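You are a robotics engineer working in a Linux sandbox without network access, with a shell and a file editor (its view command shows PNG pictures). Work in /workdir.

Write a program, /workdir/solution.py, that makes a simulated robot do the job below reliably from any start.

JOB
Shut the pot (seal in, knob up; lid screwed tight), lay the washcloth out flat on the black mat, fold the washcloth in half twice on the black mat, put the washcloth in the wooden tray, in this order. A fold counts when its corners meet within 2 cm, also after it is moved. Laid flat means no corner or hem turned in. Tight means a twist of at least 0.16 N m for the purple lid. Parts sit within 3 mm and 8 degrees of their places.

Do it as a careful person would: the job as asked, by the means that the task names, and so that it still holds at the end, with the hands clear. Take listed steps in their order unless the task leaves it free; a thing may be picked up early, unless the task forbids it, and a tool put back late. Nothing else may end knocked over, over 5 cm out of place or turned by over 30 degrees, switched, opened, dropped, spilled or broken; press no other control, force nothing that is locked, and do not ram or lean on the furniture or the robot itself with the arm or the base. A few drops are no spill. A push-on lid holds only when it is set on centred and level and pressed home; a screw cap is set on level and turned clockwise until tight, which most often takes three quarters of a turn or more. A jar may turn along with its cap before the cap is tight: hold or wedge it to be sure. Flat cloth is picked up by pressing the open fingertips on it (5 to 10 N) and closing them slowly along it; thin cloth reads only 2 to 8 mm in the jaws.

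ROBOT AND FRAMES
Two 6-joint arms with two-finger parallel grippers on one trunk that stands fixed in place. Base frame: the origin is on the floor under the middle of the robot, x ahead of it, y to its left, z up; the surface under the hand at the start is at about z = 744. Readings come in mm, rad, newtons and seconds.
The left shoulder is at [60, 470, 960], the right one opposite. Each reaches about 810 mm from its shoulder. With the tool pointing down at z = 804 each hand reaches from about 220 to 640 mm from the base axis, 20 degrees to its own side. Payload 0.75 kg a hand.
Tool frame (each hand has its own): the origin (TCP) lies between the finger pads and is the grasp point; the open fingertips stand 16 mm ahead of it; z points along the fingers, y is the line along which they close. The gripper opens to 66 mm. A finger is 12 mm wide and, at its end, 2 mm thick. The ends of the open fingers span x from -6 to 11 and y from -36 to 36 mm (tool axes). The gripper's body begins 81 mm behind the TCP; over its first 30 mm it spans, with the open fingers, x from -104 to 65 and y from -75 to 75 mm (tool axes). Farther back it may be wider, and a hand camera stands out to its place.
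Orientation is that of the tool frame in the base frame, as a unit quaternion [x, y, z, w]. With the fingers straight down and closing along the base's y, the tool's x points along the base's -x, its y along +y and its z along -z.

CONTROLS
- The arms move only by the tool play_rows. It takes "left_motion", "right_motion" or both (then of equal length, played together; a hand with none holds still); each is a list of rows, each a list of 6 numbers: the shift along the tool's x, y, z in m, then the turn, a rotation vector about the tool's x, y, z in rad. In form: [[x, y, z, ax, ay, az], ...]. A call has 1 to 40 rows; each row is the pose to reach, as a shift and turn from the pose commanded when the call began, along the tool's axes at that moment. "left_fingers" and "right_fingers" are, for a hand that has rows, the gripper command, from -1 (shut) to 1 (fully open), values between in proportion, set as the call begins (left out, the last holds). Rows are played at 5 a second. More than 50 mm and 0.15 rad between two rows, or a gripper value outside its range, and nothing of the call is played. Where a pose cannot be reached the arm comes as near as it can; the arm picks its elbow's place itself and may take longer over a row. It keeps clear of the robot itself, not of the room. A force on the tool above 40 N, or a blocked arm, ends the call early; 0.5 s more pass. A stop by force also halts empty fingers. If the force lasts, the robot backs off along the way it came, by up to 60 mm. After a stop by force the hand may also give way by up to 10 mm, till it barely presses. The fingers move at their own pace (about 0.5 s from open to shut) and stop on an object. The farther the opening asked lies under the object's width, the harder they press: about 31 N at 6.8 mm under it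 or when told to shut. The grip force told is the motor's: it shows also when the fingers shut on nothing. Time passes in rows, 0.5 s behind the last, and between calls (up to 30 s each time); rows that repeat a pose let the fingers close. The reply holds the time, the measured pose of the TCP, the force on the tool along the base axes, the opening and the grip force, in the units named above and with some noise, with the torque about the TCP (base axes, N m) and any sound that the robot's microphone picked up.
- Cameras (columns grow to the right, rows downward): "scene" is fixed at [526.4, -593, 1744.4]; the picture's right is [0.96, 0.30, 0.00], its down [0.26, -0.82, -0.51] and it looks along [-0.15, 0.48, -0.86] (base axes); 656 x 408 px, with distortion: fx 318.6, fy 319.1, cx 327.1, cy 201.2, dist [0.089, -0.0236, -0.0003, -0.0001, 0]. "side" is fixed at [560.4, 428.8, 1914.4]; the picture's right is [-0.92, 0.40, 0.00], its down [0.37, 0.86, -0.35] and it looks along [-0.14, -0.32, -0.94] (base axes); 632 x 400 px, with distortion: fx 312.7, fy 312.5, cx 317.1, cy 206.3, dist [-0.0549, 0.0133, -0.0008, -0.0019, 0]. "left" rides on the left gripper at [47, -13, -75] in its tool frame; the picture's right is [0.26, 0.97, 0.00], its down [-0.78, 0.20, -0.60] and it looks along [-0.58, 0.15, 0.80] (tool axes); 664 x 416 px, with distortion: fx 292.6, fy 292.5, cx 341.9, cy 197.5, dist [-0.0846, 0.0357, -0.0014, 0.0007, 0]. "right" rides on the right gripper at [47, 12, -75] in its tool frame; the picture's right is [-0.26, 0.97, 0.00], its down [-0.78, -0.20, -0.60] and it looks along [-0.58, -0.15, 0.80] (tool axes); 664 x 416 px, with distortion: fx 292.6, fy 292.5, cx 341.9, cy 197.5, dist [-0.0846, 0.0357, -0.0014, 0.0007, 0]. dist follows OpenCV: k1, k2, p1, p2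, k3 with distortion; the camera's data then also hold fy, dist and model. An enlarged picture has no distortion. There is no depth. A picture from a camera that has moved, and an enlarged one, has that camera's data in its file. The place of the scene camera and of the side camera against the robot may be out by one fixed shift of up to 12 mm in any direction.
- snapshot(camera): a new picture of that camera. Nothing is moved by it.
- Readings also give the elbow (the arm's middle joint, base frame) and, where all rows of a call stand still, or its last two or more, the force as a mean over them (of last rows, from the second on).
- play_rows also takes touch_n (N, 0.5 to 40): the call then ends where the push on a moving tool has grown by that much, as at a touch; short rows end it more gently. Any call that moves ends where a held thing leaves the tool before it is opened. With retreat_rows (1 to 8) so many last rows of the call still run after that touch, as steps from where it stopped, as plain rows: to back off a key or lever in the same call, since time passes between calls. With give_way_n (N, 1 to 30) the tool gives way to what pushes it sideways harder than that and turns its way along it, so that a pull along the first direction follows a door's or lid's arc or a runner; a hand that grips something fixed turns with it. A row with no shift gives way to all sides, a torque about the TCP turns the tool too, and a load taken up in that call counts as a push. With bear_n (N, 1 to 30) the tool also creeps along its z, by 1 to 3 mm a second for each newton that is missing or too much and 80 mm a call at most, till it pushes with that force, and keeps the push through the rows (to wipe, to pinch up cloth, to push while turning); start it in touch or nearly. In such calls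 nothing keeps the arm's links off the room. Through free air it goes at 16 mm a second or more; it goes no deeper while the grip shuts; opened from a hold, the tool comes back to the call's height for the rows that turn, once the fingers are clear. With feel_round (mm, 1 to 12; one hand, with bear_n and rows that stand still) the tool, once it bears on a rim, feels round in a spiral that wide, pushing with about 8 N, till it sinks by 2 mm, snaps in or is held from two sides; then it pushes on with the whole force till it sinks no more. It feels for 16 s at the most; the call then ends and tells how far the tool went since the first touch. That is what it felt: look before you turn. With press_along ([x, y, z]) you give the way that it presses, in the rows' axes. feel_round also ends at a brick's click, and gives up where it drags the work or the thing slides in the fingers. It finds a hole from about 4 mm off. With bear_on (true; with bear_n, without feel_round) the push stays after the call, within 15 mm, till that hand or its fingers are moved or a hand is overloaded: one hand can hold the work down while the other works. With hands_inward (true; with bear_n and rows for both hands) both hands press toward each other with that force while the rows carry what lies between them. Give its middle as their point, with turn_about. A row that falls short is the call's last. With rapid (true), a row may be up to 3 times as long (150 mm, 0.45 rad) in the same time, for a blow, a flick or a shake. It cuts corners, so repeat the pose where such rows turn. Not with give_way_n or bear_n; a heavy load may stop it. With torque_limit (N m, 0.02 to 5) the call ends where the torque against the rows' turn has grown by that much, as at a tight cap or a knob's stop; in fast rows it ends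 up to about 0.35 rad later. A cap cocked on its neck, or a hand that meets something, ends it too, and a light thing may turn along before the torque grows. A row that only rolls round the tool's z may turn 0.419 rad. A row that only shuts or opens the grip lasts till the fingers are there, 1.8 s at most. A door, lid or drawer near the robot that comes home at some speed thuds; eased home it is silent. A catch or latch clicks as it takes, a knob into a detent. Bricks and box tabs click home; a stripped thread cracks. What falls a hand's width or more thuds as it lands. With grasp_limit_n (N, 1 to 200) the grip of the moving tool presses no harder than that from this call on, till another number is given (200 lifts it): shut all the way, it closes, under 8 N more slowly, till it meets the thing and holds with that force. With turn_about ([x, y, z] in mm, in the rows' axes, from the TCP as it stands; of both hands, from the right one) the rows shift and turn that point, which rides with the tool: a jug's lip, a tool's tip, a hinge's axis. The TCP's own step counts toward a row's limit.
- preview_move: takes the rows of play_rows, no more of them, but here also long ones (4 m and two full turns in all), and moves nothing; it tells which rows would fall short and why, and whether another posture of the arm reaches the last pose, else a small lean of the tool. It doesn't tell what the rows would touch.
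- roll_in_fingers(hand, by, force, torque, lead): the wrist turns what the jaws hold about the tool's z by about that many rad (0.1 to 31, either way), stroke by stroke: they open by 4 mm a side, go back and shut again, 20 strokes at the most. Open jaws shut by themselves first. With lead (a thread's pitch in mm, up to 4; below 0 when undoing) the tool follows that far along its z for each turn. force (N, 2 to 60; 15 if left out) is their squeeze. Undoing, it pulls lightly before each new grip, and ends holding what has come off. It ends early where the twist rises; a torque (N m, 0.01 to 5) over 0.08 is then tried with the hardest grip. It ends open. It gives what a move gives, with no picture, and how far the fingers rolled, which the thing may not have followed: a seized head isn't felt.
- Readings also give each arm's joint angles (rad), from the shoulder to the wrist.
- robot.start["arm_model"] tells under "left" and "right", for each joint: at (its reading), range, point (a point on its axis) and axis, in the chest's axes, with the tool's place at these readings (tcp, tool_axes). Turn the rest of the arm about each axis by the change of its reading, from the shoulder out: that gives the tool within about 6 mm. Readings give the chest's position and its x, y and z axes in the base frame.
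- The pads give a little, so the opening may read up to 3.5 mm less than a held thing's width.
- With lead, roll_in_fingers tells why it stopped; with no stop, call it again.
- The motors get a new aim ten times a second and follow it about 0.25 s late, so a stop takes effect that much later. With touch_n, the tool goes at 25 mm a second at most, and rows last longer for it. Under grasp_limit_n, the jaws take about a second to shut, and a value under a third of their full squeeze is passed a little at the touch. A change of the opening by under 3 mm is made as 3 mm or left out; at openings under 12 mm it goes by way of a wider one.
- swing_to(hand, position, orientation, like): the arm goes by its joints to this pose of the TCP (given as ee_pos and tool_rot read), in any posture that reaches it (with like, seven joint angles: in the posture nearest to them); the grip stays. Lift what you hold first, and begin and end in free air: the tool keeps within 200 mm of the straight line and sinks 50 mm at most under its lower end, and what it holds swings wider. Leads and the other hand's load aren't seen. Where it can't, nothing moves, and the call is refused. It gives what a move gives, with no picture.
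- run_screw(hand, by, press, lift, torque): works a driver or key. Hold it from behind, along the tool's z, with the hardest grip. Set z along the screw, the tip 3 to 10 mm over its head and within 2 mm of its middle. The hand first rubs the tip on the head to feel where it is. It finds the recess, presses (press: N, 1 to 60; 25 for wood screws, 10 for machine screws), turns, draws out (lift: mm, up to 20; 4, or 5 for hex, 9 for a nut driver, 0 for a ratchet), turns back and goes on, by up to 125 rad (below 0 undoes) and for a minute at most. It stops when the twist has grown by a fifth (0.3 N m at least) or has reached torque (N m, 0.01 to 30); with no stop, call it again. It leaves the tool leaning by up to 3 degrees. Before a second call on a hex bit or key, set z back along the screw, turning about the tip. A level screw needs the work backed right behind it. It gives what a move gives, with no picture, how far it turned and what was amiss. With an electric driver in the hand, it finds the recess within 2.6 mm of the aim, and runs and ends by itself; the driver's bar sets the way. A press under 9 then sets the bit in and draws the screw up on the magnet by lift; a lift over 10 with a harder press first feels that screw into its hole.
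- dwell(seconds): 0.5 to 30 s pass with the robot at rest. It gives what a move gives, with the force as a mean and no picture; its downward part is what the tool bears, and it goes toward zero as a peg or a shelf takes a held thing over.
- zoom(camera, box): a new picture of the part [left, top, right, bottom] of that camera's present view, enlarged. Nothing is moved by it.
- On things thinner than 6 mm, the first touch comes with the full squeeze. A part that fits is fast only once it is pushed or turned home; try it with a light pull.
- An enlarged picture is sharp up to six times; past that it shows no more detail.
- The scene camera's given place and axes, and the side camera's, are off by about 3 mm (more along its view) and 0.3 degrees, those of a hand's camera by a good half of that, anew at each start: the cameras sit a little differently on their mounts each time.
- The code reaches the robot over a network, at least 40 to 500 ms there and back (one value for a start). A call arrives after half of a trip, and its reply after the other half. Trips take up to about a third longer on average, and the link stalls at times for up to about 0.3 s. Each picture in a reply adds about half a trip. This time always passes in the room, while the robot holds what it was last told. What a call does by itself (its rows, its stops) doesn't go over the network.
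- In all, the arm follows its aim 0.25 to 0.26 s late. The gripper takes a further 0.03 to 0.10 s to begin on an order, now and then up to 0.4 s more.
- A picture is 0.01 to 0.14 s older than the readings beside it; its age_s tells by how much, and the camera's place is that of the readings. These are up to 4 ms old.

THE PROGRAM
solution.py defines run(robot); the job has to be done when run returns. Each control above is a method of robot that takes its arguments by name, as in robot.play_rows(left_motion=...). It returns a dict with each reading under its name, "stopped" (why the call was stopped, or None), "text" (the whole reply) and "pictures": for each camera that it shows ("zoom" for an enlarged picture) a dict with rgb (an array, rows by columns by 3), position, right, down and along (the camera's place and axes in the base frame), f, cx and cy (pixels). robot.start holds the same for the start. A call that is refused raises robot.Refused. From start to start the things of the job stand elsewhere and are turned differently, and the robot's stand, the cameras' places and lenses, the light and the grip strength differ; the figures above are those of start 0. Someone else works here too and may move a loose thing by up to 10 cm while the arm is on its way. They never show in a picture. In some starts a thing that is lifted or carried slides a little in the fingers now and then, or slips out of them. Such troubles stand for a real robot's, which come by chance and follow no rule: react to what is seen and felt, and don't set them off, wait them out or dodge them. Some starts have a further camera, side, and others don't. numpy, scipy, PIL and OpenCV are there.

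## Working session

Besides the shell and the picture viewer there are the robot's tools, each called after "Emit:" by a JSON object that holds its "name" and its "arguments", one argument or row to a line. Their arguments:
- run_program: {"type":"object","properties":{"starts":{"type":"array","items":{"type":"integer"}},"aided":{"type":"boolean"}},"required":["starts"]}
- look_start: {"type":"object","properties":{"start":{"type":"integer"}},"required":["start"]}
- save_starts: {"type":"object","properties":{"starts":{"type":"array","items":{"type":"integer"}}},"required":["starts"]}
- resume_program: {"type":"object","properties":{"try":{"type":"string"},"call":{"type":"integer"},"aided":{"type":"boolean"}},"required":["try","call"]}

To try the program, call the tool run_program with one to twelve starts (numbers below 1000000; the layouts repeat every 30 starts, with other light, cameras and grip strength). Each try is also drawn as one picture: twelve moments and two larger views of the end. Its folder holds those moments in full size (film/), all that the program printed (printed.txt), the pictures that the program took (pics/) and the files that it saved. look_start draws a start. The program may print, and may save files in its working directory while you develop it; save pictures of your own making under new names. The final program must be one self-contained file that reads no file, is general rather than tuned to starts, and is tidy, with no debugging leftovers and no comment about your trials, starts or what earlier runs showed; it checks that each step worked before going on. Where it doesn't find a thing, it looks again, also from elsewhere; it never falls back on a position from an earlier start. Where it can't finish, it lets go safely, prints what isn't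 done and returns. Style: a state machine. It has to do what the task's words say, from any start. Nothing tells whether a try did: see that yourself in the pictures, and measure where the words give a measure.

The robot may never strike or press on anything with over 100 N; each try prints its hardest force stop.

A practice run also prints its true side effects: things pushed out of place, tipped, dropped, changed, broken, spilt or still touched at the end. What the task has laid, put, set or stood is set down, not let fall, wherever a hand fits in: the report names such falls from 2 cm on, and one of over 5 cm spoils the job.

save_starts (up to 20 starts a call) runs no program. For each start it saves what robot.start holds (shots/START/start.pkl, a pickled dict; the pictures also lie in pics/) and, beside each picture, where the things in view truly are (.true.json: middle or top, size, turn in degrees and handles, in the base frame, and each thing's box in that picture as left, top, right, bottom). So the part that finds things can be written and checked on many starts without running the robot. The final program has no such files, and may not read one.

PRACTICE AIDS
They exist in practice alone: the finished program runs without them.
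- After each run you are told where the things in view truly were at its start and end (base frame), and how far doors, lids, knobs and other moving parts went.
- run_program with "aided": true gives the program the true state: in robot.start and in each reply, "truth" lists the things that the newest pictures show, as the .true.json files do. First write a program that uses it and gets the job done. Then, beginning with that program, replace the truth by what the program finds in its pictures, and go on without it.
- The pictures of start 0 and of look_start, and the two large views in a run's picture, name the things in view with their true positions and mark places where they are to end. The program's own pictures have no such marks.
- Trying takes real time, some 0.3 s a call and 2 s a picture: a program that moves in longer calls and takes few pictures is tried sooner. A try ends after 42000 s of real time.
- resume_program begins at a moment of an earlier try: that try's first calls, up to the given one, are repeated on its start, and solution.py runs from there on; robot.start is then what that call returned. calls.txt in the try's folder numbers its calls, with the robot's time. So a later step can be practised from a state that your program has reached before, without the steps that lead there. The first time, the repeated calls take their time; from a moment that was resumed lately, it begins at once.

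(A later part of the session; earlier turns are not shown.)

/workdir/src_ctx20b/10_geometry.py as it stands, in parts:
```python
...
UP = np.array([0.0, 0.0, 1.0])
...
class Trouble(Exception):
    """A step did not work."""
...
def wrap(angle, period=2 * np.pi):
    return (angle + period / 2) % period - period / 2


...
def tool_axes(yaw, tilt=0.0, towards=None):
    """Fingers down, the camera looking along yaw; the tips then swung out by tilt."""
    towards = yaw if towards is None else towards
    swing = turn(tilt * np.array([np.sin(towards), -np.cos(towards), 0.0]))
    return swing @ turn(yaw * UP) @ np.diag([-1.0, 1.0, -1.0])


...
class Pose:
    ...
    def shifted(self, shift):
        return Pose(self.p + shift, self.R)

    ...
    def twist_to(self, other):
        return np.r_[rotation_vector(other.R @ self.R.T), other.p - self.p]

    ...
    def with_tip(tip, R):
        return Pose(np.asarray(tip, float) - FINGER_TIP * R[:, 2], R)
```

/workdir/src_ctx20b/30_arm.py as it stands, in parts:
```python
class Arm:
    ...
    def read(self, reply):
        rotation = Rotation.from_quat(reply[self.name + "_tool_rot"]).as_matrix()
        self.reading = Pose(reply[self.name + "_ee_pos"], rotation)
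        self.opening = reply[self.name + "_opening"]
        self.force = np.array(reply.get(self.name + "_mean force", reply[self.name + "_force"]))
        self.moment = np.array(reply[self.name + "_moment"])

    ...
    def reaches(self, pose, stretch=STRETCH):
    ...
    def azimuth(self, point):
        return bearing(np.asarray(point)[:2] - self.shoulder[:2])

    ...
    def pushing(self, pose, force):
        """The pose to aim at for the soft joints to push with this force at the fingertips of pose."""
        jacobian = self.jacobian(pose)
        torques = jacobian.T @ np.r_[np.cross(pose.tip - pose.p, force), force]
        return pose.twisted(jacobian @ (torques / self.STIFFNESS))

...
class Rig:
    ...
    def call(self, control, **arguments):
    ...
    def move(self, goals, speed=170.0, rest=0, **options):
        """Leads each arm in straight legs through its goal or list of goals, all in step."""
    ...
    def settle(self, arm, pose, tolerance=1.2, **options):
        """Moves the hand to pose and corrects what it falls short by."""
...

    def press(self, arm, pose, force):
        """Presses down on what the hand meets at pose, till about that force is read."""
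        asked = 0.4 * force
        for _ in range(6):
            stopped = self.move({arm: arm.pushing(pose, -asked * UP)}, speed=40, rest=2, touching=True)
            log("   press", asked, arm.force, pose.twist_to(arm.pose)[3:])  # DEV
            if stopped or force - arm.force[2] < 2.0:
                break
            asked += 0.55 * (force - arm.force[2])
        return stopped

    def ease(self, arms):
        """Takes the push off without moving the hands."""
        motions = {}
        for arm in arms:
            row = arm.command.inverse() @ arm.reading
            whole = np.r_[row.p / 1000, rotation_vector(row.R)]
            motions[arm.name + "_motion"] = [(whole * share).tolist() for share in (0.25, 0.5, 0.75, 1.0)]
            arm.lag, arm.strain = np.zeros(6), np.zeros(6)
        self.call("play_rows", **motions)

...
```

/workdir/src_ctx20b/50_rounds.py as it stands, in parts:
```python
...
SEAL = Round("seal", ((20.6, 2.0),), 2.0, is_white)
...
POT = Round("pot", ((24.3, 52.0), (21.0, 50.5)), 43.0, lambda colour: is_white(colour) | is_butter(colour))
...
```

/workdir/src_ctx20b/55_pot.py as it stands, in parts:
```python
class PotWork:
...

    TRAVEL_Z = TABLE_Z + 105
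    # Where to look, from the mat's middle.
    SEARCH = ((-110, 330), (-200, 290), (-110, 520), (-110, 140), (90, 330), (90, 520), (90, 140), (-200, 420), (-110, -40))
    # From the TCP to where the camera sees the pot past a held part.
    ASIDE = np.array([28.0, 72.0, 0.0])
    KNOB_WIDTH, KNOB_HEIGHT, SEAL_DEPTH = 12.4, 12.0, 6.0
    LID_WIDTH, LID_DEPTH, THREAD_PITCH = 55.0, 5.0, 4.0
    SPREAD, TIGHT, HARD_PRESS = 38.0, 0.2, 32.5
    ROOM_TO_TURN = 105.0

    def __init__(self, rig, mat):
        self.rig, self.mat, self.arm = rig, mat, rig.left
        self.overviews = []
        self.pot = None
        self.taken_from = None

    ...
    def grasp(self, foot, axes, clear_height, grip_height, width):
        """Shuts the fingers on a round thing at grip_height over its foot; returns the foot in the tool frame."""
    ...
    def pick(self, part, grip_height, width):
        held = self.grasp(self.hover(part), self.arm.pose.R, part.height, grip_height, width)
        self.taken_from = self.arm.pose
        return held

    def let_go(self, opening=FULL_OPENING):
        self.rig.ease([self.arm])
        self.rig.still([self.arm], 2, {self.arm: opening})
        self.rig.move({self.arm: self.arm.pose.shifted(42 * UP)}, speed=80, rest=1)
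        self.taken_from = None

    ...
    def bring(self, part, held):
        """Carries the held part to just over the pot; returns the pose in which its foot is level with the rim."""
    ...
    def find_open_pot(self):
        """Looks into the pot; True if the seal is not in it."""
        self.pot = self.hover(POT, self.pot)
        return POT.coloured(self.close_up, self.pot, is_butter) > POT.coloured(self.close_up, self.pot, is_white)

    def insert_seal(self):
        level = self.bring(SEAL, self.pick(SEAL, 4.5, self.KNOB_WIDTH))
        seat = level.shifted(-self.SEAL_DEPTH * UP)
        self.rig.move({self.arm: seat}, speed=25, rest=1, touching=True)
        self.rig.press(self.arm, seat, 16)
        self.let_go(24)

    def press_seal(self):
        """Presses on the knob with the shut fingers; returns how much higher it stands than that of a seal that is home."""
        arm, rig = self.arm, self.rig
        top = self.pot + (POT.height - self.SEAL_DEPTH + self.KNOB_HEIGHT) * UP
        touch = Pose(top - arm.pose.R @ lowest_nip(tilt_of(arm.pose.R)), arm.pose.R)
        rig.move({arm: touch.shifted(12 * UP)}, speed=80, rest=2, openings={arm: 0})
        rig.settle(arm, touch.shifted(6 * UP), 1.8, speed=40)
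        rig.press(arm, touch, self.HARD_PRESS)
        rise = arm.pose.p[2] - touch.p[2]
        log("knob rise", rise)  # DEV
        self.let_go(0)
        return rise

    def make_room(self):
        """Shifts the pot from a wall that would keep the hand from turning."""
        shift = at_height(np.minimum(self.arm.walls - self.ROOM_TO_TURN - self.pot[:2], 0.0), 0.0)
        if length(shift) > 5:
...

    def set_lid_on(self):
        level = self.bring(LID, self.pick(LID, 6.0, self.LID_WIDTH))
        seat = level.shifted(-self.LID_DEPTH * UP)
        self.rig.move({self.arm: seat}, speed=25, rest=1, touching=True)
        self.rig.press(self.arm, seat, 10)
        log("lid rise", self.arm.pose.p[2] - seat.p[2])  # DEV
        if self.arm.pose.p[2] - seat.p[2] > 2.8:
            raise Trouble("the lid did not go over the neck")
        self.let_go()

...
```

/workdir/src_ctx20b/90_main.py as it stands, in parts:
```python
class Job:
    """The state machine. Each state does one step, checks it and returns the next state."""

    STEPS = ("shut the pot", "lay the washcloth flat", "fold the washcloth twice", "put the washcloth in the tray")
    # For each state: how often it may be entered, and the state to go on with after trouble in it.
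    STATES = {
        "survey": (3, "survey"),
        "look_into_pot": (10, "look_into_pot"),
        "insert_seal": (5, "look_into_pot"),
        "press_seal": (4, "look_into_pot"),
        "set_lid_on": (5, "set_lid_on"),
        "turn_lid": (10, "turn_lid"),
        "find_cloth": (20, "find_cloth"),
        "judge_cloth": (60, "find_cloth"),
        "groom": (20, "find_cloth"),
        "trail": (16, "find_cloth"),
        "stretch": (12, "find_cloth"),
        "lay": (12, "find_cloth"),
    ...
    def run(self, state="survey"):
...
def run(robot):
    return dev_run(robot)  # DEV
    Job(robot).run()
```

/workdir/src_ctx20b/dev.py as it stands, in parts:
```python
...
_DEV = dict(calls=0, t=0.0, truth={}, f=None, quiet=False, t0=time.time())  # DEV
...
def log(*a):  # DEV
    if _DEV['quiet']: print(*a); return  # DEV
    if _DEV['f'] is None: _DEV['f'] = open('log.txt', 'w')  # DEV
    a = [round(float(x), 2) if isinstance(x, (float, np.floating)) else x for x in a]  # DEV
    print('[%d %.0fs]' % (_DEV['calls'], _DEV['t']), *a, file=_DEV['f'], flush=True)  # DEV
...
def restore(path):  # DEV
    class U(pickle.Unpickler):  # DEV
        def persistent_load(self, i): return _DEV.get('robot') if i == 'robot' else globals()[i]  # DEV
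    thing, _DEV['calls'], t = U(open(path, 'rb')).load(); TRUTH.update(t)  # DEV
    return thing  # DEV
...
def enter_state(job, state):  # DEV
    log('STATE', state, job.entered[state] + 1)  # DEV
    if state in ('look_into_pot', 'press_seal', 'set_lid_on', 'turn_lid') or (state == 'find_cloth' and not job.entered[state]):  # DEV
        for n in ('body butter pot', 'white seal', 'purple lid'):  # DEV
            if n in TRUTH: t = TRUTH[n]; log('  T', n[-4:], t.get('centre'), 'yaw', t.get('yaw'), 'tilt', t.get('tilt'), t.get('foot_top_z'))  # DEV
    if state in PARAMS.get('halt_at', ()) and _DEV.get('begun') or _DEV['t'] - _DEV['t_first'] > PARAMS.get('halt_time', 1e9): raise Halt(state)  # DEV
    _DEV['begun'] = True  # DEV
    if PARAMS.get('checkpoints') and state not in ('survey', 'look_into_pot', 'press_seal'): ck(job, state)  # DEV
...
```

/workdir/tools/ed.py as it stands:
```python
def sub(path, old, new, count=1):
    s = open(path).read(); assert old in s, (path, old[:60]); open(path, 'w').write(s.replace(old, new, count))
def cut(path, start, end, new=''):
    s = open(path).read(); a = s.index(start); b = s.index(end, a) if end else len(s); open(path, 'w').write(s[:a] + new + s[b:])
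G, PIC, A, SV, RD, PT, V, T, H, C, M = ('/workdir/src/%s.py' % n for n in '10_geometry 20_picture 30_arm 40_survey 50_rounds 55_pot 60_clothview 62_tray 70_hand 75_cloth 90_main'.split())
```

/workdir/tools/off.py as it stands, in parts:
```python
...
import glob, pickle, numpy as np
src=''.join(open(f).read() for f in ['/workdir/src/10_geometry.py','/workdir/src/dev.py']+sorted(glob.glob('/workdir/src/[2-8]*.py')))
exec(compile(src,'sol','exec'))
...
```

```bash
cd /workdir && cat src/50_rounds.py; sed -n 1,200p runs/174_start26/log.txt | grep -n -E "STATE|press|settle|held|T seal|T  pot|knob|stopped" | sed -n 8,40p | cut -c1-190
```

```text
def edge_field(picture, blur):
    """Each edge's direction as a doubled angle, of length 1 along the edge's ridge."""
    colour = cv2.GaussianBlur(picture.colour, (0, 0), blur)
    gx, gy = (cv2.Sobel(colour, -1, *order) / 8 for order in ((1, 0), (0, 1)))
    strength = cv2.dilate((gx * gx + gy * gy).sum(axis=2), disc(1.5 * blur + 1)) + (0.02 / (blur + 0.8)) ** 2
    return np.dstack([(gx * gx - gy * gy).sum(axis=2), (2 * gx * gy).sum(axis=2)]) / strength[..., None]


class Round:
    """A round thing, known by the colour of its face and by level circles (radius, height over its foot)."""

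    RING = at_height(heading(np.linspace(0, 2 * np.pi, 60, endpoint=False)).T, 0.0)

    def __init__(self, name, circles, face_height, has_colour):
        self.name, self.circles, self.face_height, self.has_colour = name, circles, face_height, has_colour
        self.radius, self.height = circles[0]

    def box(self, foot, margin):
        return np.concatenate([foot + self.RING * (self.radius + margin) + z * UP for z in (0, self.height)])

    def fit(self, picture, foot, reach, step, rise=0.0):
        """The foot within reach, and within rise in height, at which the circles lie best on edges; how well they do."""
        sight = foot + self.height * UP - picture.pose.p
        field = edge_field(picture, max(0.6, 0.8 * step * picture.focal[0] / length(sight)))
        shifts = np.arange(-reach, reach + 0.01, step)
        x, y, z = np.meshgrid(shifts, shifts, np.arange(-rise, rise + 0.01, 2 * step))
        feet = foot + np.column_stack([x.ravel(), y.ravel(), 0 * z.ravel()]) + z.reshape(-1, 1) * sight / sight[2]
        score = -0.01 * np.abs(z.ravel())
        for radius, height in self.circles:
            circle = radius * self.RING + height * UP
            pixels = picture.project(foot + circle)
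            nx, ny = across(unit(np.roll(pixels, 1, axis=0) - np.roll(pixels, -1, axis=0))).T
            found = np.nan_to_num(picture.sample(picture.project(feet[:, None] + circle), field))
            score += (found[..., 0] * (nx * nx - ny * ny) + found[..., 1] * 2 * nx * ny).mean(axis=1) / len(self.circles)
        return feet[np.argmax(score)], float(score.max())

    def coloured(self, picture, foot, has_colour=None):
        """The share of the face that has the thing's colour, or another."""
        face = foot + self.face_height * UP + np.array([9, 12, 15])[:, None, None] * self.RING
        return float((has_colour or self.has_colour)(picture.sample(picture.project(face))).mean())

    def measure(self, picture, foot, reach=14.0, rise=0.0, held=False):
        """The foot's exact place in a close picture; None if the thing is not near there."""
        foot = self.fit(picture, foot, reach, 1.0, rise)[0]
        foot, score = self.fit(picture, foot, 1.5, 0.25, 2.0)
        log("measure", self.name, foot, round(score, 2), round(self.coloured(picture, foot), 2))  # DEV
        dump_round(self, picture, foot)  # DEV
        if held:
            return foot if score > 0.22 else None
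        return foot if score > 0.4 and score + self.coloured(picture, foot) > 0.9 else None

    def spot(self, picture, plan, least, elsewhere):
        """The foot's place in a picture from afar, but for those ruled out; None if nothing there fits at least so well."""
        face = self.has_colour(plan.draw(picture, TABLE_Z + self.face_height)).astype(np.float32)
        inner, outer = (cv2.blur(face, (int(size / plan.step),) * 2) for size in (28, 90))
        likeness = inner - outer
        best, best_score = None, least
        for _ in range(16):
            cell = np.unravel_index(np.argmax(likeness), likeness.shape)
            if likeness[cell] < 0.25:
                break
            likeness[np.linalg.norm(plan.xy - plan.xy[cell], axis=2) < 35] = 0
            foot = self.fit(picture, at_height(plan.xy[cell], TABLE_Z), 15.0, 1.5)[0]
            foot, score = self.fit(picture, foot, 1.5, 0.5)
            _DEV.setdefault('spots', []).append((foot, score, self.coloured(picture, foot)))  # DEV
            if (score > best_score and self.coloured(picture, foot) > 0.6
                    and all(length(foot - place) > 25 for place in elsewhere)):
                best, best_score = foot, score
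        return best


def is_white(colour):
    return (np.abs(colour[..., 0] + 0.42) < 0.21) & (np.abs(colour[..., 1]) < 0.12) & (colour[..., 2] > -0.75)


def is_purple(colour):
    return colour[..., 1] < -0.17


def is_butter(colour):
    return (np.abs(colour[..., 0] + 0.9) < 0.27) & (np.abs(colour[..., 1] - 0.08) < 0.12)


SEAL = Round("seal", ((20.6, 2.0),), 2.0, is_white)
LID = Round("lid", ((26.9, 21.0),), 21.0, is_purple)
POT = Round("pot", ((24.3, 52.0), (21.0, 50.5)), 43.0, lambda colour: is_white(colour) | is_butter(colour))
CAPPED_POT = Round("capped pot", ((26.9, 66.0),), 66.0, is_purple)


23:[35 42s]    settle [-0.2  0.5 -0.4] [ 0.2 -0.  -0.4]
24:[37 45s]    press 6.4 [-1.4  0.9 20.8] [ 1.7 -2.8  5.3]
25:[40 49s] STATE look_into_pot 2
26:[40 49s]   T  pot [359.0, 287.0, 766.0] yaw 99.0 tilt 0 [740.0, 792.0]
27:[40 49s]   T seal [360.0, 284.0, 796.0] yaw 85.0 tilt 13 [785.0, 807.0]
31:[42 50s] STATE press_seal 1
32:[42 50s]   T  pot [359.0, 287.0, 766.0] yaw 99.0 tilt 0 [740.0, 792.0]
33:[42 50s]   T seal [360.0, 284.0, 796.0] yaw 85.0 tilt 13 [785.0, 807.0]
35:[44 53s]    settle [-0.3  0.4 -2.7] [ 0.1  0.  -0.2]
36:[45 54s]    settle [-0.7  0.4 -2.7] [0.1 0.  0.4]
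37:[46 55s]    settle [-0.7  0.6 -2.7] [0.2 0.3 0. ]
38:[47 57s]    stopped: stopped in row 3 (left hand): the force on the tool passed its limit at 55 N (the readings are from after the stop); the commanded pose is now the measured one
39:[47 57s]    told: {'stopped in row 3 (left hand)': 'the force on the tool passed its limit at 55 N (the readings are from after the stop); the commanded pose is now the measured one'}
40:[47 57s]    press 13.0 [ 2.2 -0.8  0.3] [ 2.5 -1.2  9. ]
41:[47 57s] knob rise 9.02
42:[50 60s] TROUBLE press_seal the seal is not home
44:[54 64s] STATE look_into_pot 3
45:[54 64s]   T  pot [362.0, 285.0, 766.0] yaw 99.0 tilt 0 [740.0, 792.0]
46:[54 64s]   T seal [362.0, 282.0, 796.0] yaw 86.0 tilt 12 [785.0, 807.0]
50:[56 66s] STATE press_seal 2
51:[56 66s]   T  pot [362.0, 285.0, 766.0] yaw 99.0 tilt 0 [740.0, 792.0]
52:[56 66s]   T seal [362.0, 282.0, 796.0] yaw 86.0 tilt 12 [785.0, 807.0]
54:[58 69s]    settle [-1.   0.6 -2.6] [ 0.2  0.4 -0. ]
55:[59 70s]    settle [-1.1  0.5 -2.6] [0.2 0.5 0.1]
56:[60 72s]    settle [-1.3  0.7 -2.5] [-0.1  0.   0.1]
57:[61 73s]    stopped: stopped in row 4 (left hand): the force on the tool passed its limit at 58 N (the readings are from after the stop); the commanded pose is now the measured one
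58:[61 73s]    told: {'stopped in row 4 (left hand)': 'the force on the tool passed its limit at 58 N (the readings are from after the stop); the commanded pose is now the measured one'}
59:[61 73s]    press 13.0 [ 0.4 -1.1  0.6] [3.2 0.2 8.5]
60:[61 73s] knob rise 8.53
61:[64 76s] TROUBLE press_seal the seal is not home
62:[68 80s] STATE look_into_pot 4
63:[68 80s]   T  pot [363.0, 284.0, 766.0] yaw 101.0 tilt 0 [740.0, 792.0]
64:[68 80s]   T seal [363.0, 282.0, 796.0] yaw 87.0 tilt 12 [785.0, 807.0]
```

```bash
cd /workdir && for d in runs/174_* runs/16[0-9]_*; do if grep -q "STATE insert_seal" $d/log.txt 2>/dev/null; then echo "$(basename $d) $(awk '/STATE insert_seal 1/{f=1} /STATE press_seal/{f=0} f&&/press /' $d/log.txt | sed 's/.*press//' | tr '\n' '|') $(grep -m1 -A2 'STATE press_seal 1' $d/log.txt | grep 'T seal' | sed 's/.*tilt/tilt/') rise $(grep 'knob rise' $d/log.txt | sed 's/.*rise//' | tr '\n' ' ')"; fi; done | cut -c1-230
```

```text
174_start26  6.4 [-1.4  0.9 20.8] [ 1.7 -2.8  5.3]| tilt 13 [785.0, 807.0] rise  9.02  8.53  9.21  8.97 
174_start27  6.4 [ 1.4 -1.  13.4] [ 1.8 -1.1  1. ]| 7.81 [ 1.6 -0.7 14.2] [ 1.8 -1.1  0.9]| tilt 0 [786.0, 798.0] rise  0.11 
174_start28  6.4 [ 1.4  0.8 12.8] [ 2.6 -1.1  1.9]| 8.15 [ 3.5 -0.3 12.9] [ 2.3 -1.1  1.2]| 9.87 [ 2.5 -0.  11.9] [ 1.8 -0.7 -0.4]| 12.13 [ 3.4 -0.5 13.6] [ 1.8 -0.7 -0.5]| 13.43 [ 3.1 -0.3 15.1] [ 1.8 -0.7 -0.5]| tilt 0 [786.0, 7
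174_start29  6.4 [-1.6  1.1 18.1] [ 0.3 -0.5  5. ]| tilt 1 [790.0, 804.0] rise  1.28 
174_start35  6.4 [-0.6 -0.1 18.8] [ 0.8 -0.2  3.5]| tilt 7 [786.0, 804.0] rise  2.43 
174_start40  6.4 [ 1.2 -0.8 13.1] [-0.1  0.1  3. ]| 8.0 [-0.  -0.4 11.9] [-0.7  0.   0. ]| 10.23 [ 0.9 -0.8 13.7] [-0.7  0.   0. ]| 11.5 [ 1.1 -0.9 14.7] [-0.7  0.1  0. ]| tilt 1 [786.0, 800.0] rise  0.77 
174_start46  6.4 [-1.3  1.5 19.5] [ 1.1 -0.9  1.9]| tilt 9 [785.0, 806.0] rise  4.28  4.19 
174_start48  6.4 [-2.5  1.  22.2] [ 1.3 -0.2  4.3]| tilt 2 [789.0, 804.0] rise  2.78 
174_start49  6.4 [-4.4  3.5 23.8] [ 1.7 -1.1  4.6]| tilt 1 [790.0, 804.0] rise  1.9 
174_start50  6.4 [ 1.  -0.7 11.8] [ 0.3 -0.1  0.4]| 8.74 [ 1.5 -1.  15. ] [ 0.3 -0.1  0.4]| tilt 1 [786.0, 799.0] rise  1.82 
174_start52  6.4 [-3.6  1.8 21.6] [ 1.6 -1.5  5.1]| tilt 12 [784.0, 808.0] rise  6.49  7.01  6.47  5.65 
174_start55  6.4 [ 0.7 -0.6 15.7] [ 1.8 -1.2  1.2]| tilt 7 [785.0, 804.0] rise  3.01 
168_start10  6.4 [-0.7  0.5 15.8] [ 0.8 -0.3  2.8]| tilt 0 [788.0, 801.0] rise  4.05  2.75 
168_start13  6.4 [ 0.4  0.2 13. ] [0.6 0.1 0.8]| 8.04 [ 0.8  0.7 13.2] [ 0.5 -0.  -0.1]| 9.58 [ 1.5  0.9 13.5] [ 0.5  0.1 -0.1]| 10.97 [ 1.   1.1 17.3] [ 0.5  0.1 -0.2]| tilt 0 [786.0, 799.0] rise  3.71  2.92 
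168_start15  6.4 [ 0.7  0.1 13.4] [0.3 0.6 1.4]| 7.82 [ 1.1  0.  13.5] [0.4 0.8 0.8]| 9.19 [ 1.2  0.1 13.8] [0.4 0.8 0.3]| 10.38 [ 1.2  0.3 14.3] [0.5 0.9 0.1]| tilt 0 [786.0, 799.0] rise  1.07 
168_start18  6.4 [-1.6 -0.2 15.8] [0.6 0.6 2.2]| tilt 1 [789.0, 802.0] rise  3.84  1.85 
168_start19  6.4 [-2.3  1.2 22. ] [ 0.5 -0.3  3.9]| tilt 1 [786.0, 800.0] rise  1.68 
168_start20  6.4 [-1.8  1.1 17.1] [ 0.9 -1.1  3.9]| tilt 4 [788.0, 804.0] rise  1.03 
168_start21  6.4 [-2.   0.7 20.9] [ 1.4 -0.3  4.1]| tilt 2 [789.0, 804.0] rise  1.92 
168_start22  6.4 [-0.5  1.6 15.3] [ 0.7 -0.2  0.6]| tilt 0 [786.0, 799.0] rise  1.1 
168_start4  6.4 [ 2.6 -1.   9.8] [-0.3 -0.5 -0.3]| 9.8 [ 1.2 -0.2 13.8] [-0.3 -0.5 -0.4]| 11.03 [ 1.1 -0.4 17.2] [-0.3 -0.5 -0.5]| tilt 0 [786.0, 799.0] rise  1.7 
168_start7  6.4 [ 0.7 -0.1 10.7] [0.6 0.1 0.6]| 9.34 [ 2.7 -0.5 11.3] [ 0.9 -0.2  0.2]| 11.95 [ 1.2 -0.1 13.9] [ 0.7  0.1 -1. ]| 13.1 [ 1.6 -0.1 16.1] [ 0.7  0.1 -1. ]| tilt 0 [786.0, 798.0] rise  -0.16 
```

```bash
cd /workdir && cat mk && cat tools/ed.py && cat runs/174_start52/ck.idx | cut -c1-60 && cat src/10_geometry.py | sed -n 1,111p | grep -n -A12 -E "def (tool_axes|lowest_nip|with_tip|halfway)" | head -70; cat src/40_survey.py | sed -n 1,45p
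```

```text
#!/bin/bash
# dev build: mk 'key=value, ...' [extra files]
cd /workdir; P="$1"; shift
(cat src/10_geometry.py src/dev.py src/[2-9]*.py "$@"; echo "PARAMS.update(dict($P))  # DEV") > solution.py; python3 -m py_compile solution.py
def sub(path, old, new, count=1):
    s = open(path).read(); assert old in s, (path, old[:60]); open(path, 'w').write(s.replace(old, new, count))
def cut(path, start, end, new=''):
    s = open(path).read(); a = s.index(start); b = s.index(end, a) if end else len(s); open(path, 'w').write(s[:a] + new + s[b:])
G, PIC, A, SV, RD, PT, V, T, H, C, M = ('/workdir/src/%s.py' % n for n in '10_geometry 20_picture 30_arm 40_survey 50_rounds 55_pot 60_clothview 62_tray 70_hand 75_cloth 90_main'.split())
('025_insert_seal', 35.0, [358.8, 292.0, 836.4, 284.8, -428.
66:def tool_axes(yaw, tilt=0.0, towards=None):
67-    """Fingers down, the camera looking along yaw; the tips then swung out by tilt."""
68-    towards = yaw if towards is None else towards
69-    swing = turn(tilt * np.array([np.sin(towards), -np.cos(towards), 0.0]))
70-    return swing @ turn(yaw * UP) @ np.diag([-1.0, 1.0, -1.0])
71-
72-
73-def tilt_of(axes):
74-    return float(np.arccos(np.clip(-axes[2, 2], -1, 1)))
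75-
76-
77:def lowest_nip(tilt):
78-    """Where the fingertips meet the table, in the tool frame: at their lower corner if the hand leans."""
79-    return np.array([2.5 + 7 * np.clip(tilt / 0.25, -1.0, 1.0), 0.0, FINGER_TIP])
80-
81-
82-class Pose:
83-    def __init__(self, p, R):
84-        self.p = np.array(p, float)
85-        self.R = np.array(R, float)
86-
87-    def __matmul__(self, other):
88-        return Pose(self.p + self.R @ other.p, self.R @ other.R)
89-
--
108:    def with_tip(tip, R):
109-        return Pose(np.asarray(tip, float) - FINGER_TIP * R[:, 2], R)
110-
111-
def within_reach(arm, pose):
    """The pose, drawn in towards the shoulder as far as it needs to be."""
    for _ in range(40):
        if length(arm.wrist(arm.reading_for(pose, 1)) - arm.shoulder) < arm.STRETCH - 5:
            break
        pose = pose.shifted(-10 * at_height(heading(arm.azimuth(pose.p)), 0.0))
    return pose


def lifted(arm, z):
    """The hand's pose, raised to z if it is lower."""
    here = arm.pose
    return within_reach(arm, Pose(at_height(here.p, max(here.p[2], z)), here.R))


def halfway(arm, first, second):
    """Halfway from one pose to the other, turning the way that the wrist can."""
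    middle = (first.p + second.p) / 2
    yaw = arm.azimuth(middle) + (arm.roll(first) + arm.roll(second)) / 2
    lean = unit(first.R[:, 2] + second.R[:, 2])
    return Pose(middle, tool_axes(yaw, np.arccos(-lean[2]), bearing(lean)))


def aim_pose(arm, eye, target):
    """The camera stands at eye and sees target between the open fingers."""
    sight = unit([0, 0, FINGER_TIP] - arm.mount.p)
    side = unit(np.cross(sight, np.cross([0, 1, 0], sight)))
    line = unit(target - eye)
    axes = tool_axes(bearing(line), np.arccos(-line[2])) @ np.array([np.cross(side, sight), side, sight])
    return Pose(eye - axes @ arm.mount.p, axes)


def watch_pose(arm, target, distance=610.0):
    """The camera sees target from this distance, from as steeply above as it can, just short of the fingertips."""
    target = at_height(target, MAT_Z)
    beyond = target + at_height(0.105 * distance * heading(arm.azimuth(target)), 0.0)
    for slant in np.arange(0.2, 1.3, 0.04):
        pose = aim_pose(arm, target - distance * tool_axes(arm.azimuth(target), slant)[:, 2], beyond)
        if arm.reaches(pose, arm.STRETCH - 15):
            break
    return pose


def rest_pose(arm):
    return Pose(arm.shoulder + [230, -arm.side * 30, 60], tool_axes(-arm.side * 0.15))
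```

```bash
cd /workdir && PYTHONPATH=tools python3 - <<'E'
from ed import *
cut(A, '    def press(self, arm, pose, force):', '    def ease(self', '''    def press(self, arm, pose, force):
        """Touches what the hand meets at about pose and presses straight down on it, till about that force is read."""
        stopped = self.move({arm: arm.pushing(pose, -2 * UP)}, speed=25, rest=2, touching=True)
        log("   press touch", arm.force, pose.twist_to(arm.pose)[3:])  # DEV
        pose, asked = pose.shifted((arm.pose.p[2] - pose.p[2]) * UP), 0.4 * force
        for _ in range(6):
            if stopped or force - arm.force[2] < 2.0:
                break
            stopped = self.move({arm: arm.pushing(pose, -asked * UP)}, speed=40, rest=2, touching=True)
            log("   press", asked, arm.force, pose.twist_to(arm.pose)[3:])  # DEV
            asked += 0.55 * (force - arm.force[2])
        return stopped

''')
cut(PT, '    def insert_seal(self):', '    def press_seal(self', '''    def insert_seal(self):
        level = self.bring(SEAL, self.pick(SEAL, 4.5, self.KNOB_WIDTH))
        self.rig.press(self.arm, level, self.FIRM_PRESS)
        self.let_go(24)

    def centre_seal(self, turns):
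        """Takes a seal that lies askew on the rim by its knob, from straight over the pot, and presses it in.

        The fingers centre it along the line on which they close, so each try turns that line by a quarter."""
        foot = self.pot + (POT.height - 2) * UP
        choices = [tool_axes(self.arm.azimuth(foot) + wrap((turns + k) * np.pi / 2)) for k in (0, 2, 1, 3)]
        axes = next((axes for axes in choices if self.arm.reaches(Pose(foot, axes))), self.arm.pose.R)
        self.grasp(foot, axes, self.KNOB_HEIGHT + 2, 6.0, self.KNOB_WIDTH)
        self.rig.press(self.arm, Pose.with_tip(foot + 6 * UP, axes), self.FIRM_PRESS)
        self.let_go(24)

''')
sub(PT, 'SPREAD, TIGHT, HARD_PRESS = 38.0, 0.2, 32.5', 'SPREAD, TIGHT, FIRM_PRESS, HARD_PRESS = 38.0, 0.2, 22.0, 32.5')
sub(PT, '''        rig.move({arm: touch.shifted(12 * UP)}, speed=80, rest=2, openings={arm: 0})
        rig.settle(arm, touch.shifted(6 * UP), 1.8, speed=40)
        rig.press(arm, touch, self.HARD_PRESS)''', '''        rig.move({arm: touch.shifted(18 * UP)}, speed=80, rest=2, openings={arm: 0})
        rig.settle(arm, touch.shifted(12 * UP), 1.8, speed=40)
        rig.press(arm, touch.shifted(2 * UP), self.HARD_PRESS)''')
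sub(PT, '''        self.rig.move({self.arm: seat}, speed=25, rest=1, touching=True)
        self.rig.press(self.arm, seat, 10)''', '''        self.rig.press(self.arm, seat, 10)''')
sub(M, '''        "press_seal": (4, "look_into_pot"),''', '''        "press_seal": (7, "look_into_pot"),
        "centre_seal": (4, "look_into_pot"),''')
cut(M, '    def press_seal(self):', '    def set_lid_on', '''    def press_seal(self):
        """A knob that feels only a little too high is pressed once more and then taken to be home."""
        rise = self.pot.press_seal()
        self.seal_is_out = rise < -4.0
        if rise > 4.6:
            return "centre_seal"
        if self.seal_is_out or rise > 3.2 and self.entered["press_seal"] == 1:
            raise Trouble("the seal is not home")
        return "set_lid_on"

    def centre_seal(self):
        self.pot.find_open_pot()
        self.pot.centre_seal(self.entered["centre_seal"])
        return "look_into_pot"

''')
sub('/workdir/src/dev.py', "('look_into_pot', 'press_seal', 'set_lid_on', 'turn_lid')", "('look_into_pot', 'press_seal', 'centre_seal', 'set_lid_on', 'turn_lid')")
E
cat > exp/seal_resume.py <<'E'
def experiment(job):  # DEV
    job.rig.call('dwell', seconds=0.5); job.seal_is_out = False; job.run('look_into_pot')  # DEV
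E
./mk 'halt_at=("set_lid_on",)' exp/seal_resume.py
```

```text
(no output)
```

Emit:
{"name": "resume_program", "arguments": {
  "try": "174_start52",
  "call": 41,
  "aided": true
}}

```text
start 52: the program ran to its end; ended at 80 s after 13 calls; force stops 0; side effects: none; picture: runs/175_start52/film.png
truly, at the start (base frame, mm): body butter pot middle [357.0, 288.0, 766.0], turned -29.0 degrees; white seal middle [347.0, 376.0, 746.0], turned 119.0 degrees; purple lid middle [338.0, 474.0, 750.0], turned -165.0 degrees; washcloth middle [580.0, 389.0, 765.0], its own corners [[588.0, 389.0, 741.0], [598.0, 290.0, 750.0], [532.0, 436.0, 741.0], [555.0, 515.0, 741.0]], 24% lying open; black mat top [490.0, 0.0, 744.0], turned -90.0 degrees; cloth tray top [558.0, -396.0, 746.0], turned -100.0 degrees
truly, at the end (base frame, mm): body butter pot middle [361.0, 290.0, 766.0], turned -29.0 degrees; white seal middle [362.0, 290.0, 796.0], turned 107.0 degrees; purple lid middle [338.0, 474.0, 750.0], turned -165.0 degrees; washcloth middle [580.0, 389.0, 765.0], its own corners [[588.0, 389.0, 741.0], [598.0, 290.0, 750.0], [532.0, 436.0, 741.0], [555.0, 515.0, 741.0]], 24% lying open; black mat top [490.0, 0.0, 744.0], turned -90.0 degrees; cloth tray top [558.0, -396.0, 746.0], turned -100.0 degrees; wooden tray middle [558.0, -396.0, 754.0], turned -100.0 degrees
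EXC
```

Emit:
{"name": "resume_program", "arguments": {
  "try": "174_start26",
  "call": 40,
  "aided": true
}}

```text
start 26: the program ran to its end; ended at 587 s after 260 calls; force stops 0; side effects: none; picture: runs/176_start26/film.png
truly, at the start (base frame, mm): body butter pot middle [359.0, 287.0, 766.0], turned 99.0 degrees; white seal middle [375.0, 390.0, 746.0], turned 108.0 degrees; purple lid middle [484.0, 545.0, 750.0], turned 43.0 degrees; washcloth middle [629.0, 344.0, 766.0], its own corners [[626.0, 337.0, 741.0], [658.0, 246.0, 749.0], [556.0, 376.0, 741.0], [622.0, 486.0, 741.0]], 25% lying open; black mat top [540.0, 0.0, 744.0], turned -90.0 degrees; cloth tray top [586.0, -406.0, 746.0], turned -83.0 degrees
truly, at the end (base frame, mm): body butter pot middle [359.0, 287.0, 766.0], turned 99.0 degrees; white seal middle [360.0, 284.0, 796.0], turned 85.0 degrees; purple lid middle [484.0, 545.0, 750.0], turned 43.0 degrees; washcloth middle [629.0, 344.0, 766.0], its own corners [[626.0, 337.0, 741.0], [658.0, 246.0, 749.0], [556.0, 376.0, 741.0], [622.0, 486.0, 741.0]], 25% lying open; black mat top [540.0, 0.0, 744.0], turned -90.0 degrees; cloth tray top [586.0, -406.0, 746.0], turned -83.0 degrees; wooden tray middle [586.0, -406.0, 754.0], turned -83.0 degrees
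look_into_pot: the pot was not found within reach
look_into_pot: the pot was not found within reach
look_into_pot: the pot was not found within reach
look_into_pot: the pot was not found within reach
look_into_pot: the pot was not found within reach
look_into_pot: the pot was not found within reach
look_into_pot: the pot was not found within reach
look_into_pot: the pot was not found within reach
Not done: shut the pot; lay the washcloth flat; fold the washcloth twice; put the washcloth in the tray
```

```bash
cd /workdir && head -3 runs/175_start52/log.txt | cut -c1-200; tail -8 runs/175_start52/log.txt | cut -c1-200; head -3 runs/176_start26/log.txt | cut -c1-200; cat runs/174_start26/ck.idx | cut -c1-50
```

```text
[50 61s] resumed (np.float64(8.100000000000094), '/workdir/runs/168_start22/ck_050_set_lid_on.pkl')
[51 63s] STATE look_into_pot 3
[51 63s]   T  pot [359.0, 291.0, 766.0] yaw -29.0 tilt 0 [740.0, 792.0]
    job.rig.call('dwell', seconds=0.5); job.seal_is_out = False; job.run('look_into_pot')  # DEV
                                                                 ~~~~~~~^^^^^^^^^^^^^^^^^
  File "solution.py", line 2249, in run
    while state is not None and self.entered[state] < self.STATES[state][0]:
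                                ~~~~~~~~~~~~^^^^^^^
KeyError: 'centre_seal'

[63 80s] real seconds 67.87
[50 49s] resumed (np.float64(20.9), '/workdir/runs/168_start22/ck_050_set_lid_on.pkl')
[51 50s] STATE look_into_pot 3
[51 50s]   T  pot [359.0, 287.0, 766.0] yaw 99.0 tilt 0 [740.0, 792.0]
('025_insert_seal', 27.7, [362.7, 295.1, 836.8, 28
```

```bash
cd /workdir && cat > exp/seal_resume.py <<'E'
def experiment(job):  # DEV
    job = restore('/workdir/runs/174_start%d/ck_025_insert_seal.pkl' % (52 if _DEV['t_first'] > 55 else 26))[0]  # DEV
    job.entered['centre_seal'] = 0  # DEV
    job.rig.call('dwell', seconds=0.5); job.seal_is_out = False; job.run('look_into_pot')  # DEV
E
./mk 'halt_at=("set_lid_on",),halt_time=120' exp/seal_resume.py
```

```text
(no output)
```

Emit:
{"name": "resume_program", "arguments": {
  "try": "174_start52",
  "call": 41,
  "aided": true
}}

```text
start 52: the program ran to its end; ended at 124 s after 39 calls; force stops 0; side effects: none; picture: runs/177_start52/film.png
truly, at the start (base frame, mm): body butter pot middle [357.0, 288.0, 766.0], turned -29.0 degrees; white seal middle [347.0, 376.0, 746.0], turned 119.0 degrees; purple lid middle [338.0, 474.0, 750.0], turned -165.0 degrees; washcloth middle [580.0, 389.0, 765.0], its own corners [[588.0, 389.0, 741.0], [598.0, 290.0, 750.0], [532.0, 436.0, 741.0], [555.0, 515.0, 741.0]], 24% lying open; black mat top [490.0, 0.0, 744.0], turned -90.0 degrees; cloth tray top [558.0, -396.0, 746.0], turned -100.0 degrees
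truly, at the end (base frame, mm): body butter pot middle [360.0, 290.0, 766.0], turned -29.0 degrees; white seal middle [360.0, 290.0, 792.0], turned 106.0 degrees; purple lid middle [338.0, 474.0, 750.0], turned -165.0 degrees; washcloth middle [580.0, 389.0, 765.0], its own corners [[588.0, 389.0, 741.0], [598.0, 290.0, 750.0], [532.0, 436.0, 741.0], [555.0, 515.0, 741.0]], 24% lying open; black mat top [490.0, 0.0, 744.0], turned -90.0 degrees; cloth tray top [558.0, -396.0, 746.0], turned -100.0 degrees; wooden tray middle [558.0, -396.0, 754.0], turned -100.0 degrees
```

Emit:
{"name": "resume_program", "arguments": {
  "try": "174_start26",
  "call": 40,
  "aided": true
}}

```text
start 26: the program ran to its end; ended at 182 s after 98 calls; force stops 0; side effects: none; picture: runs/178_start26/film.png
truly, at the start (base frame, mm): body butter pot middle [359.0, 287.0, 766.0], turned 99.0 degrees; white seal middle [375.0, 390.0, 746.0], turned 108.0 degrees; purple lid middle [484.0, 545.0, 750.0], turned 43.0 degrees; washcloth middle [629.0, 344.0, 766.0], its own corners [[626.0, 337.0, 741.0], [658.0, 246.0, 749.0], [556.0, 376.0, 741.0], [622.0, 486.0, 741.0]], 25% lying open; black mat top [540.0, 0.0, 744.0], turned -90.0 degrees; cloth tray top [586.0, -406.0, 746.0], turned -83.0 degrees
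truly, at the end (base frame, mm): body butter pot middle [364.0, 287.0, 766.0], turned 100.0 degrees; white seal middle [363.0, 287.0, 792.0], turned 84.0 degrees; purple lid middle [484.0, 545.0, 750.0], turned 43.0 degrees; washcloth middle [629.0, 344.0, 766.0], its own corners [[626.0, 337.0, 741.0], [658.0, 246.0, 749.0], [556.0, 376.0, 741.0], [622.0, 486.0, 741.0]], 25% lying open; black mat top [540.0, 0.0, 744.0], turned -90.0 degrees; cloth tray top [586.0, -406.0, 746.0], turned -83.0 degrees; wooden tray middle [586.0, -406.0, 754.0], turned -83.0 degrees
```

```bash
cd /workdir && for d in runs/177* runs/178*; do echo $d; grep -E "STATE|press|shut|T seal|knob|stopped|TROUBLE|Error" $d/log.txt | cut -c1-150; done
```

```text
runs/177_start52
[26 63s] STATE look_into_pot 2
[26 63s]   T seal [361.0, 290.0, 796.0] yaw 107.0 tilt 12 [784.0, 808.0]
[28 65s] STATE press_seal 1
[28 65s]   T seal [361.0, 290.0, 796.0] yaw 107.0 tilt 12 [784.0, 808.0]
[31 70s]    press touch [-3.8  2.8 19.5] [1.5 0.6 4.6]
[32 72s]    press 13.0 [ 2.9 -1.  18.2] [1.3 0.6 0. ]
[33 73s]    press 20.87 [ 3.1 -1.  22.6] [1.2 0.7 0.1]
[34 74s]    press 26.34 [ 3.9 -1.6 29.2] [1.1 0.9 0. ]
[35 76s]    press 28.14 [ 1.4  0.  32.3] [ 1.   0.9 -0.1]
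[35 76s] knob rise 6.51
[38 80s] STATE centre_seal 1
[38 80s]   T seal [362.0, 290.0, 796.0] yaw 107.0 tilt 11 [784.0, 807.0]
[43 91s]    shut 12.5
[44 92s]    press touch [ 0.3  0.  10.4] [ 1.  -0.4  0.7]
[45 94s]    press 8.8 [ 1.5 -0.7 13.8] [ 0.9 -0.3 -0. ]
[46 95s]    press 13.3 [ 2.6 -1.3 12.9] [-1.6  0.7 -4. ]
[47 96s]    press 18.32 [ 3.5 -2.4 17. ] [-1.4  1.  -4.7]
[48 98s]    press 21.08 [ 4.5 -2.7 17.9] [-1.4  1.  -5. ]
[49 99s]    press 23.32 [ 3.9 -2.3 18.1] [-1.5  1.1 -5.6]
[50 101s]    press 25.49 [ 4.9 -2.9 21.5] [-1.5  1.1 -6.1]
[53 105s] STATE look_into_pot 3
[53 105s]   T seal [360.0, 291.0, 792.0] yaw 106.0 tilt 0 [786.0, 799.0]
[55 110s] STATE press_seal 2
[55 110s]   T seal [360.0, 291.0, 792.0] yaw 106.0 tilt 0 [786.0, 799.0]
[58 115s]    press touch [-0.9  0.8  9. ] [-0.7  1.1 -0.3]
[59 117s]    press 13.0 [-0.4  0.6 23.1] [-0.6  1.1 -0.2]
[60 118s]    press 18.2 [-1.5  0.7 28.6] [-0.4  1.2 -0.2]
[61 119s]    press 20.35 [-0.5  0.8 31.5] [-0.4  1.2 -0.2]
[61 119s] knob rise 1.55
[64 124s] STATE set_lid_on 1
[64 124s]   T seal [360.0, 290.0, 792.0] yaw 106.0 tilt 0 [786.0, 798.0]
runs/178_start26
[26 50s] STATE look_into_pot 2
[26 50s]   T seal [360.0, 284.0, 796.0] yaw 85.0 tilt 13 [785.0, 807.0]
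[28 52s] STATE press_seal 1
[28 52s]   T seal [360.0, 284.0, 796.0] yaw 85.0 tilt 13 [785.0, 807.0]
[31 56s]    press touch [-4.1  2.7 22.2] [ 1.6 -0.4  6.7]
[32 57s]    press 13.0 [ 2.8 -1.9 10.5] [-0.5  0.9 -0.1]
[33 58s]    press 25.11 [ 0.7 -0.9 27.6] [-0.3  1.1 -0.1]
[34 60s]    press 27.8 [ 0.8 -0.8 32.1] [-0.3  1.1 -0.1]
[34 60s] knob rise 8.57
[37 64s] STATE centre_seal 1
[37 64s]   T seal [359.0, 284.0, 796.0] yaw 85.0 tilt 12 [785.0, 807.0]
[44 75s]    shut 11.5
[45 76s]    press touch [-2.   1.3 28.4] [0.9 0.7 1.3]
[48 80s] STATE look_into_pot 3
[48 80s]   T seal [359.0, 286.0, 796.0] yaw 82.0 tilt 9 [786.0, 806.0]
[50 84s] STATE press_seal 2
[50 84s]   T seal [359.0, 286.0, 796.0] yaw 82.0 tilt 9 [786.0, 806.0]
[53 89s]    press touch [-3.1  1.8 21.6] [ 1.9 -0.9  6.1]
[54 90s]    press 13.0 [ 3.1 -2.  13.9] [ 0.6  0.1 -0.2]
[55 91s]    press 23.23 [ 3.4 -1.7 26.2] [ 0.6  0.1 -0.1]
[56 92s]    press 26.69 [ 2.4 -1.6 28.6] [ 0.6  0.3 -0.2]
[57 94s]    press 28.85 [ 3.5 -2.5 30.8] [ 0.7  0.3 -0.2]
[57 94s] knob rise 8.0
[60 97s] STATE centre_seal 2
[60 97s]   T seal [359.0, 286.0, 795.0] yaw 82.0 tilt 9 [786.0, 805.0]
[65 104s]    shut 12.2
[66 105s]    press touch [-2.8  2.4 17.1] [-0.2 -0.4  0.8]
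[67 106s]    press 8.8 [-2.3  1.9 20.9] [ 0.2 -0.2 -0.2]
[70 110s] STATE look_into_pot 4
[70 110s]   T seal [361.0, 284.0, 795.0] yaw 83.0 tilt 9 [786.0, 805.0]
[72 112s] STATE press_seal 3
[72 112s]   T seal [361.0, 284.0, 795.0] yaw 83.0 tilt 9 [786.0, 805.0]
[76 118s]    press touch [-3.6  2.5 19.9] [ 1.2 -0.8  5.9]
[77 119s]    press 13.0 [ 3.5 -2.4 15.2] [ 1.  -0.6  0.1]
[78 120s]    press 22.52 [ 3.3 -2.4 23.3] [ 0.5 -0.2 -0.2]
[79 121s]    press 27.58 [ 3.8 -2.8 29.6] [ 0.5 -0.2 -0.3]
[80 122s]    press 29.19 [ 3.  -1.9 28.5] [ 0.6 -0.1 -0.3]
[81 124s]    press 31.41 [ 3.5 -2.  33. ] [ 0.6 -0.1 -0.4]
[81 124s] knob rise 7.46
[84 128s] STATE centre_seal 3
[84 128s]   T seal [361.0, 284.0, 795.0] yaw 83.0 tilt 8 [786.0, 804.0]
[89 137s]    shut 11.6
[90 138s]    press touch [-0.   0.8  5.5] [-0.   0.6 -0.3]
[91 139s]    press 8.8 [-0.5  0.7 13.8] [ 0.1  0.6 -0.1]
[92 140s]    press 13.3 [ 0.9  0.7 18.5] [-0.   0.8 -0.1]
[93 141s]    press 15.24 [ 0.8  0.4 21.1] [0.  0.9 0.1]
[96 145s] STATE look_into_pot 5
[96 145s]   T seal [360.0, 285.0, 795.0] yaw 83.0 tilt 8 [785.0, 804.0]
[98 150s] STATE press_seal 4
[98 150s]   T seal [360.0, 285.0, 795.0] yaw 83.0 tilt 8 [785.0, 804.0]
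[101 154s]    press touch [-1.9  1.2 18.9] [ 1.3 -0.7  4.2]
[102 155s]    press 13.0 [ 3.2 -2.3 16.1] [ 1.1 -0.4  0.1]
[103 156s]    press 22.04 [ 3.4 -2.4 22.4] [ 1.1 -0.2  0.1]
[104 158s]    press 27.58 [ 2.7 -1.4 28.6] [ 1.1 -0.2  0.1]
[105 159s]    press 29.71 [ 4.  -1.7 33. ] [1.3 0.1 0.4]
[105 159s] knob rise 6.57
[108 163s] STATE centre_seal 4
[108 163s]   T seal [362.0, 284.0, 795.0] yaw 83.0 tilt 8 [785.0, 804.0]
[113 169s]    shut 11.8
[114 171s]    press touch [0.7 0.7 8.8] [ 1.2  0.7 -0.1]
[115 172s]    press 8.8 [ 2.  -0.1 11.3] [ 1.6  2.  -0.6]
[116 173s]    press 14.69 [ 2.2 -0.3 15.1] [ 1.2  2.5 -2.2]
[117 174s]    press 18.49 [ 3.6 -0.6 18.8] [ 1.1  2.5 -2.9]
[118 175s]    press 20.26 [ 3.  -0.8 18.6] [ 1.   2.5 -3. ]
[119 176s]    press 22.11 [ 4.5 -1.5 19.8] [ 1.   2.5 -3.1]
[120 178s]    press 23.31 [ 5.3 -1.8 20.1] [ 1.   2.6 -3.4]
[123 182s] STATE look_into_pot 6
[123 182s]   T seal [363.0, 287.0, 792.0] yaw 84.0 tilt 0 [786.0, 799.0]
```

```bash
cd /workdir && PYTHONPATH=tools python3 - <<'E'
from ed import *
sub(PT, '''        self.rig.press(self.arm, Pose.with_tip(foot + 6 * UP, axes), self.FIRM_PRESS)
''', '''        self.rig.settle(self.arm, Pose.with_tip(foot + 12 * UP, axes), speed=30)
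        self.rig.press(self.arm, Pose.with_tip(foot + 8 * UP, axes), self.FIRM_PRESS)
''')
sub(PT, 'rig.press(arm, touch.shifted(2 * UP), self.HARD_PRESS)', 'rig.press(arm, touch.shifted(1.5 * UP), self.HARD_PRESS)')
E
./mk 'halt_at=("find_cloth",),halt_time=260,checkpoints=1'
```

```text
(no output)
```

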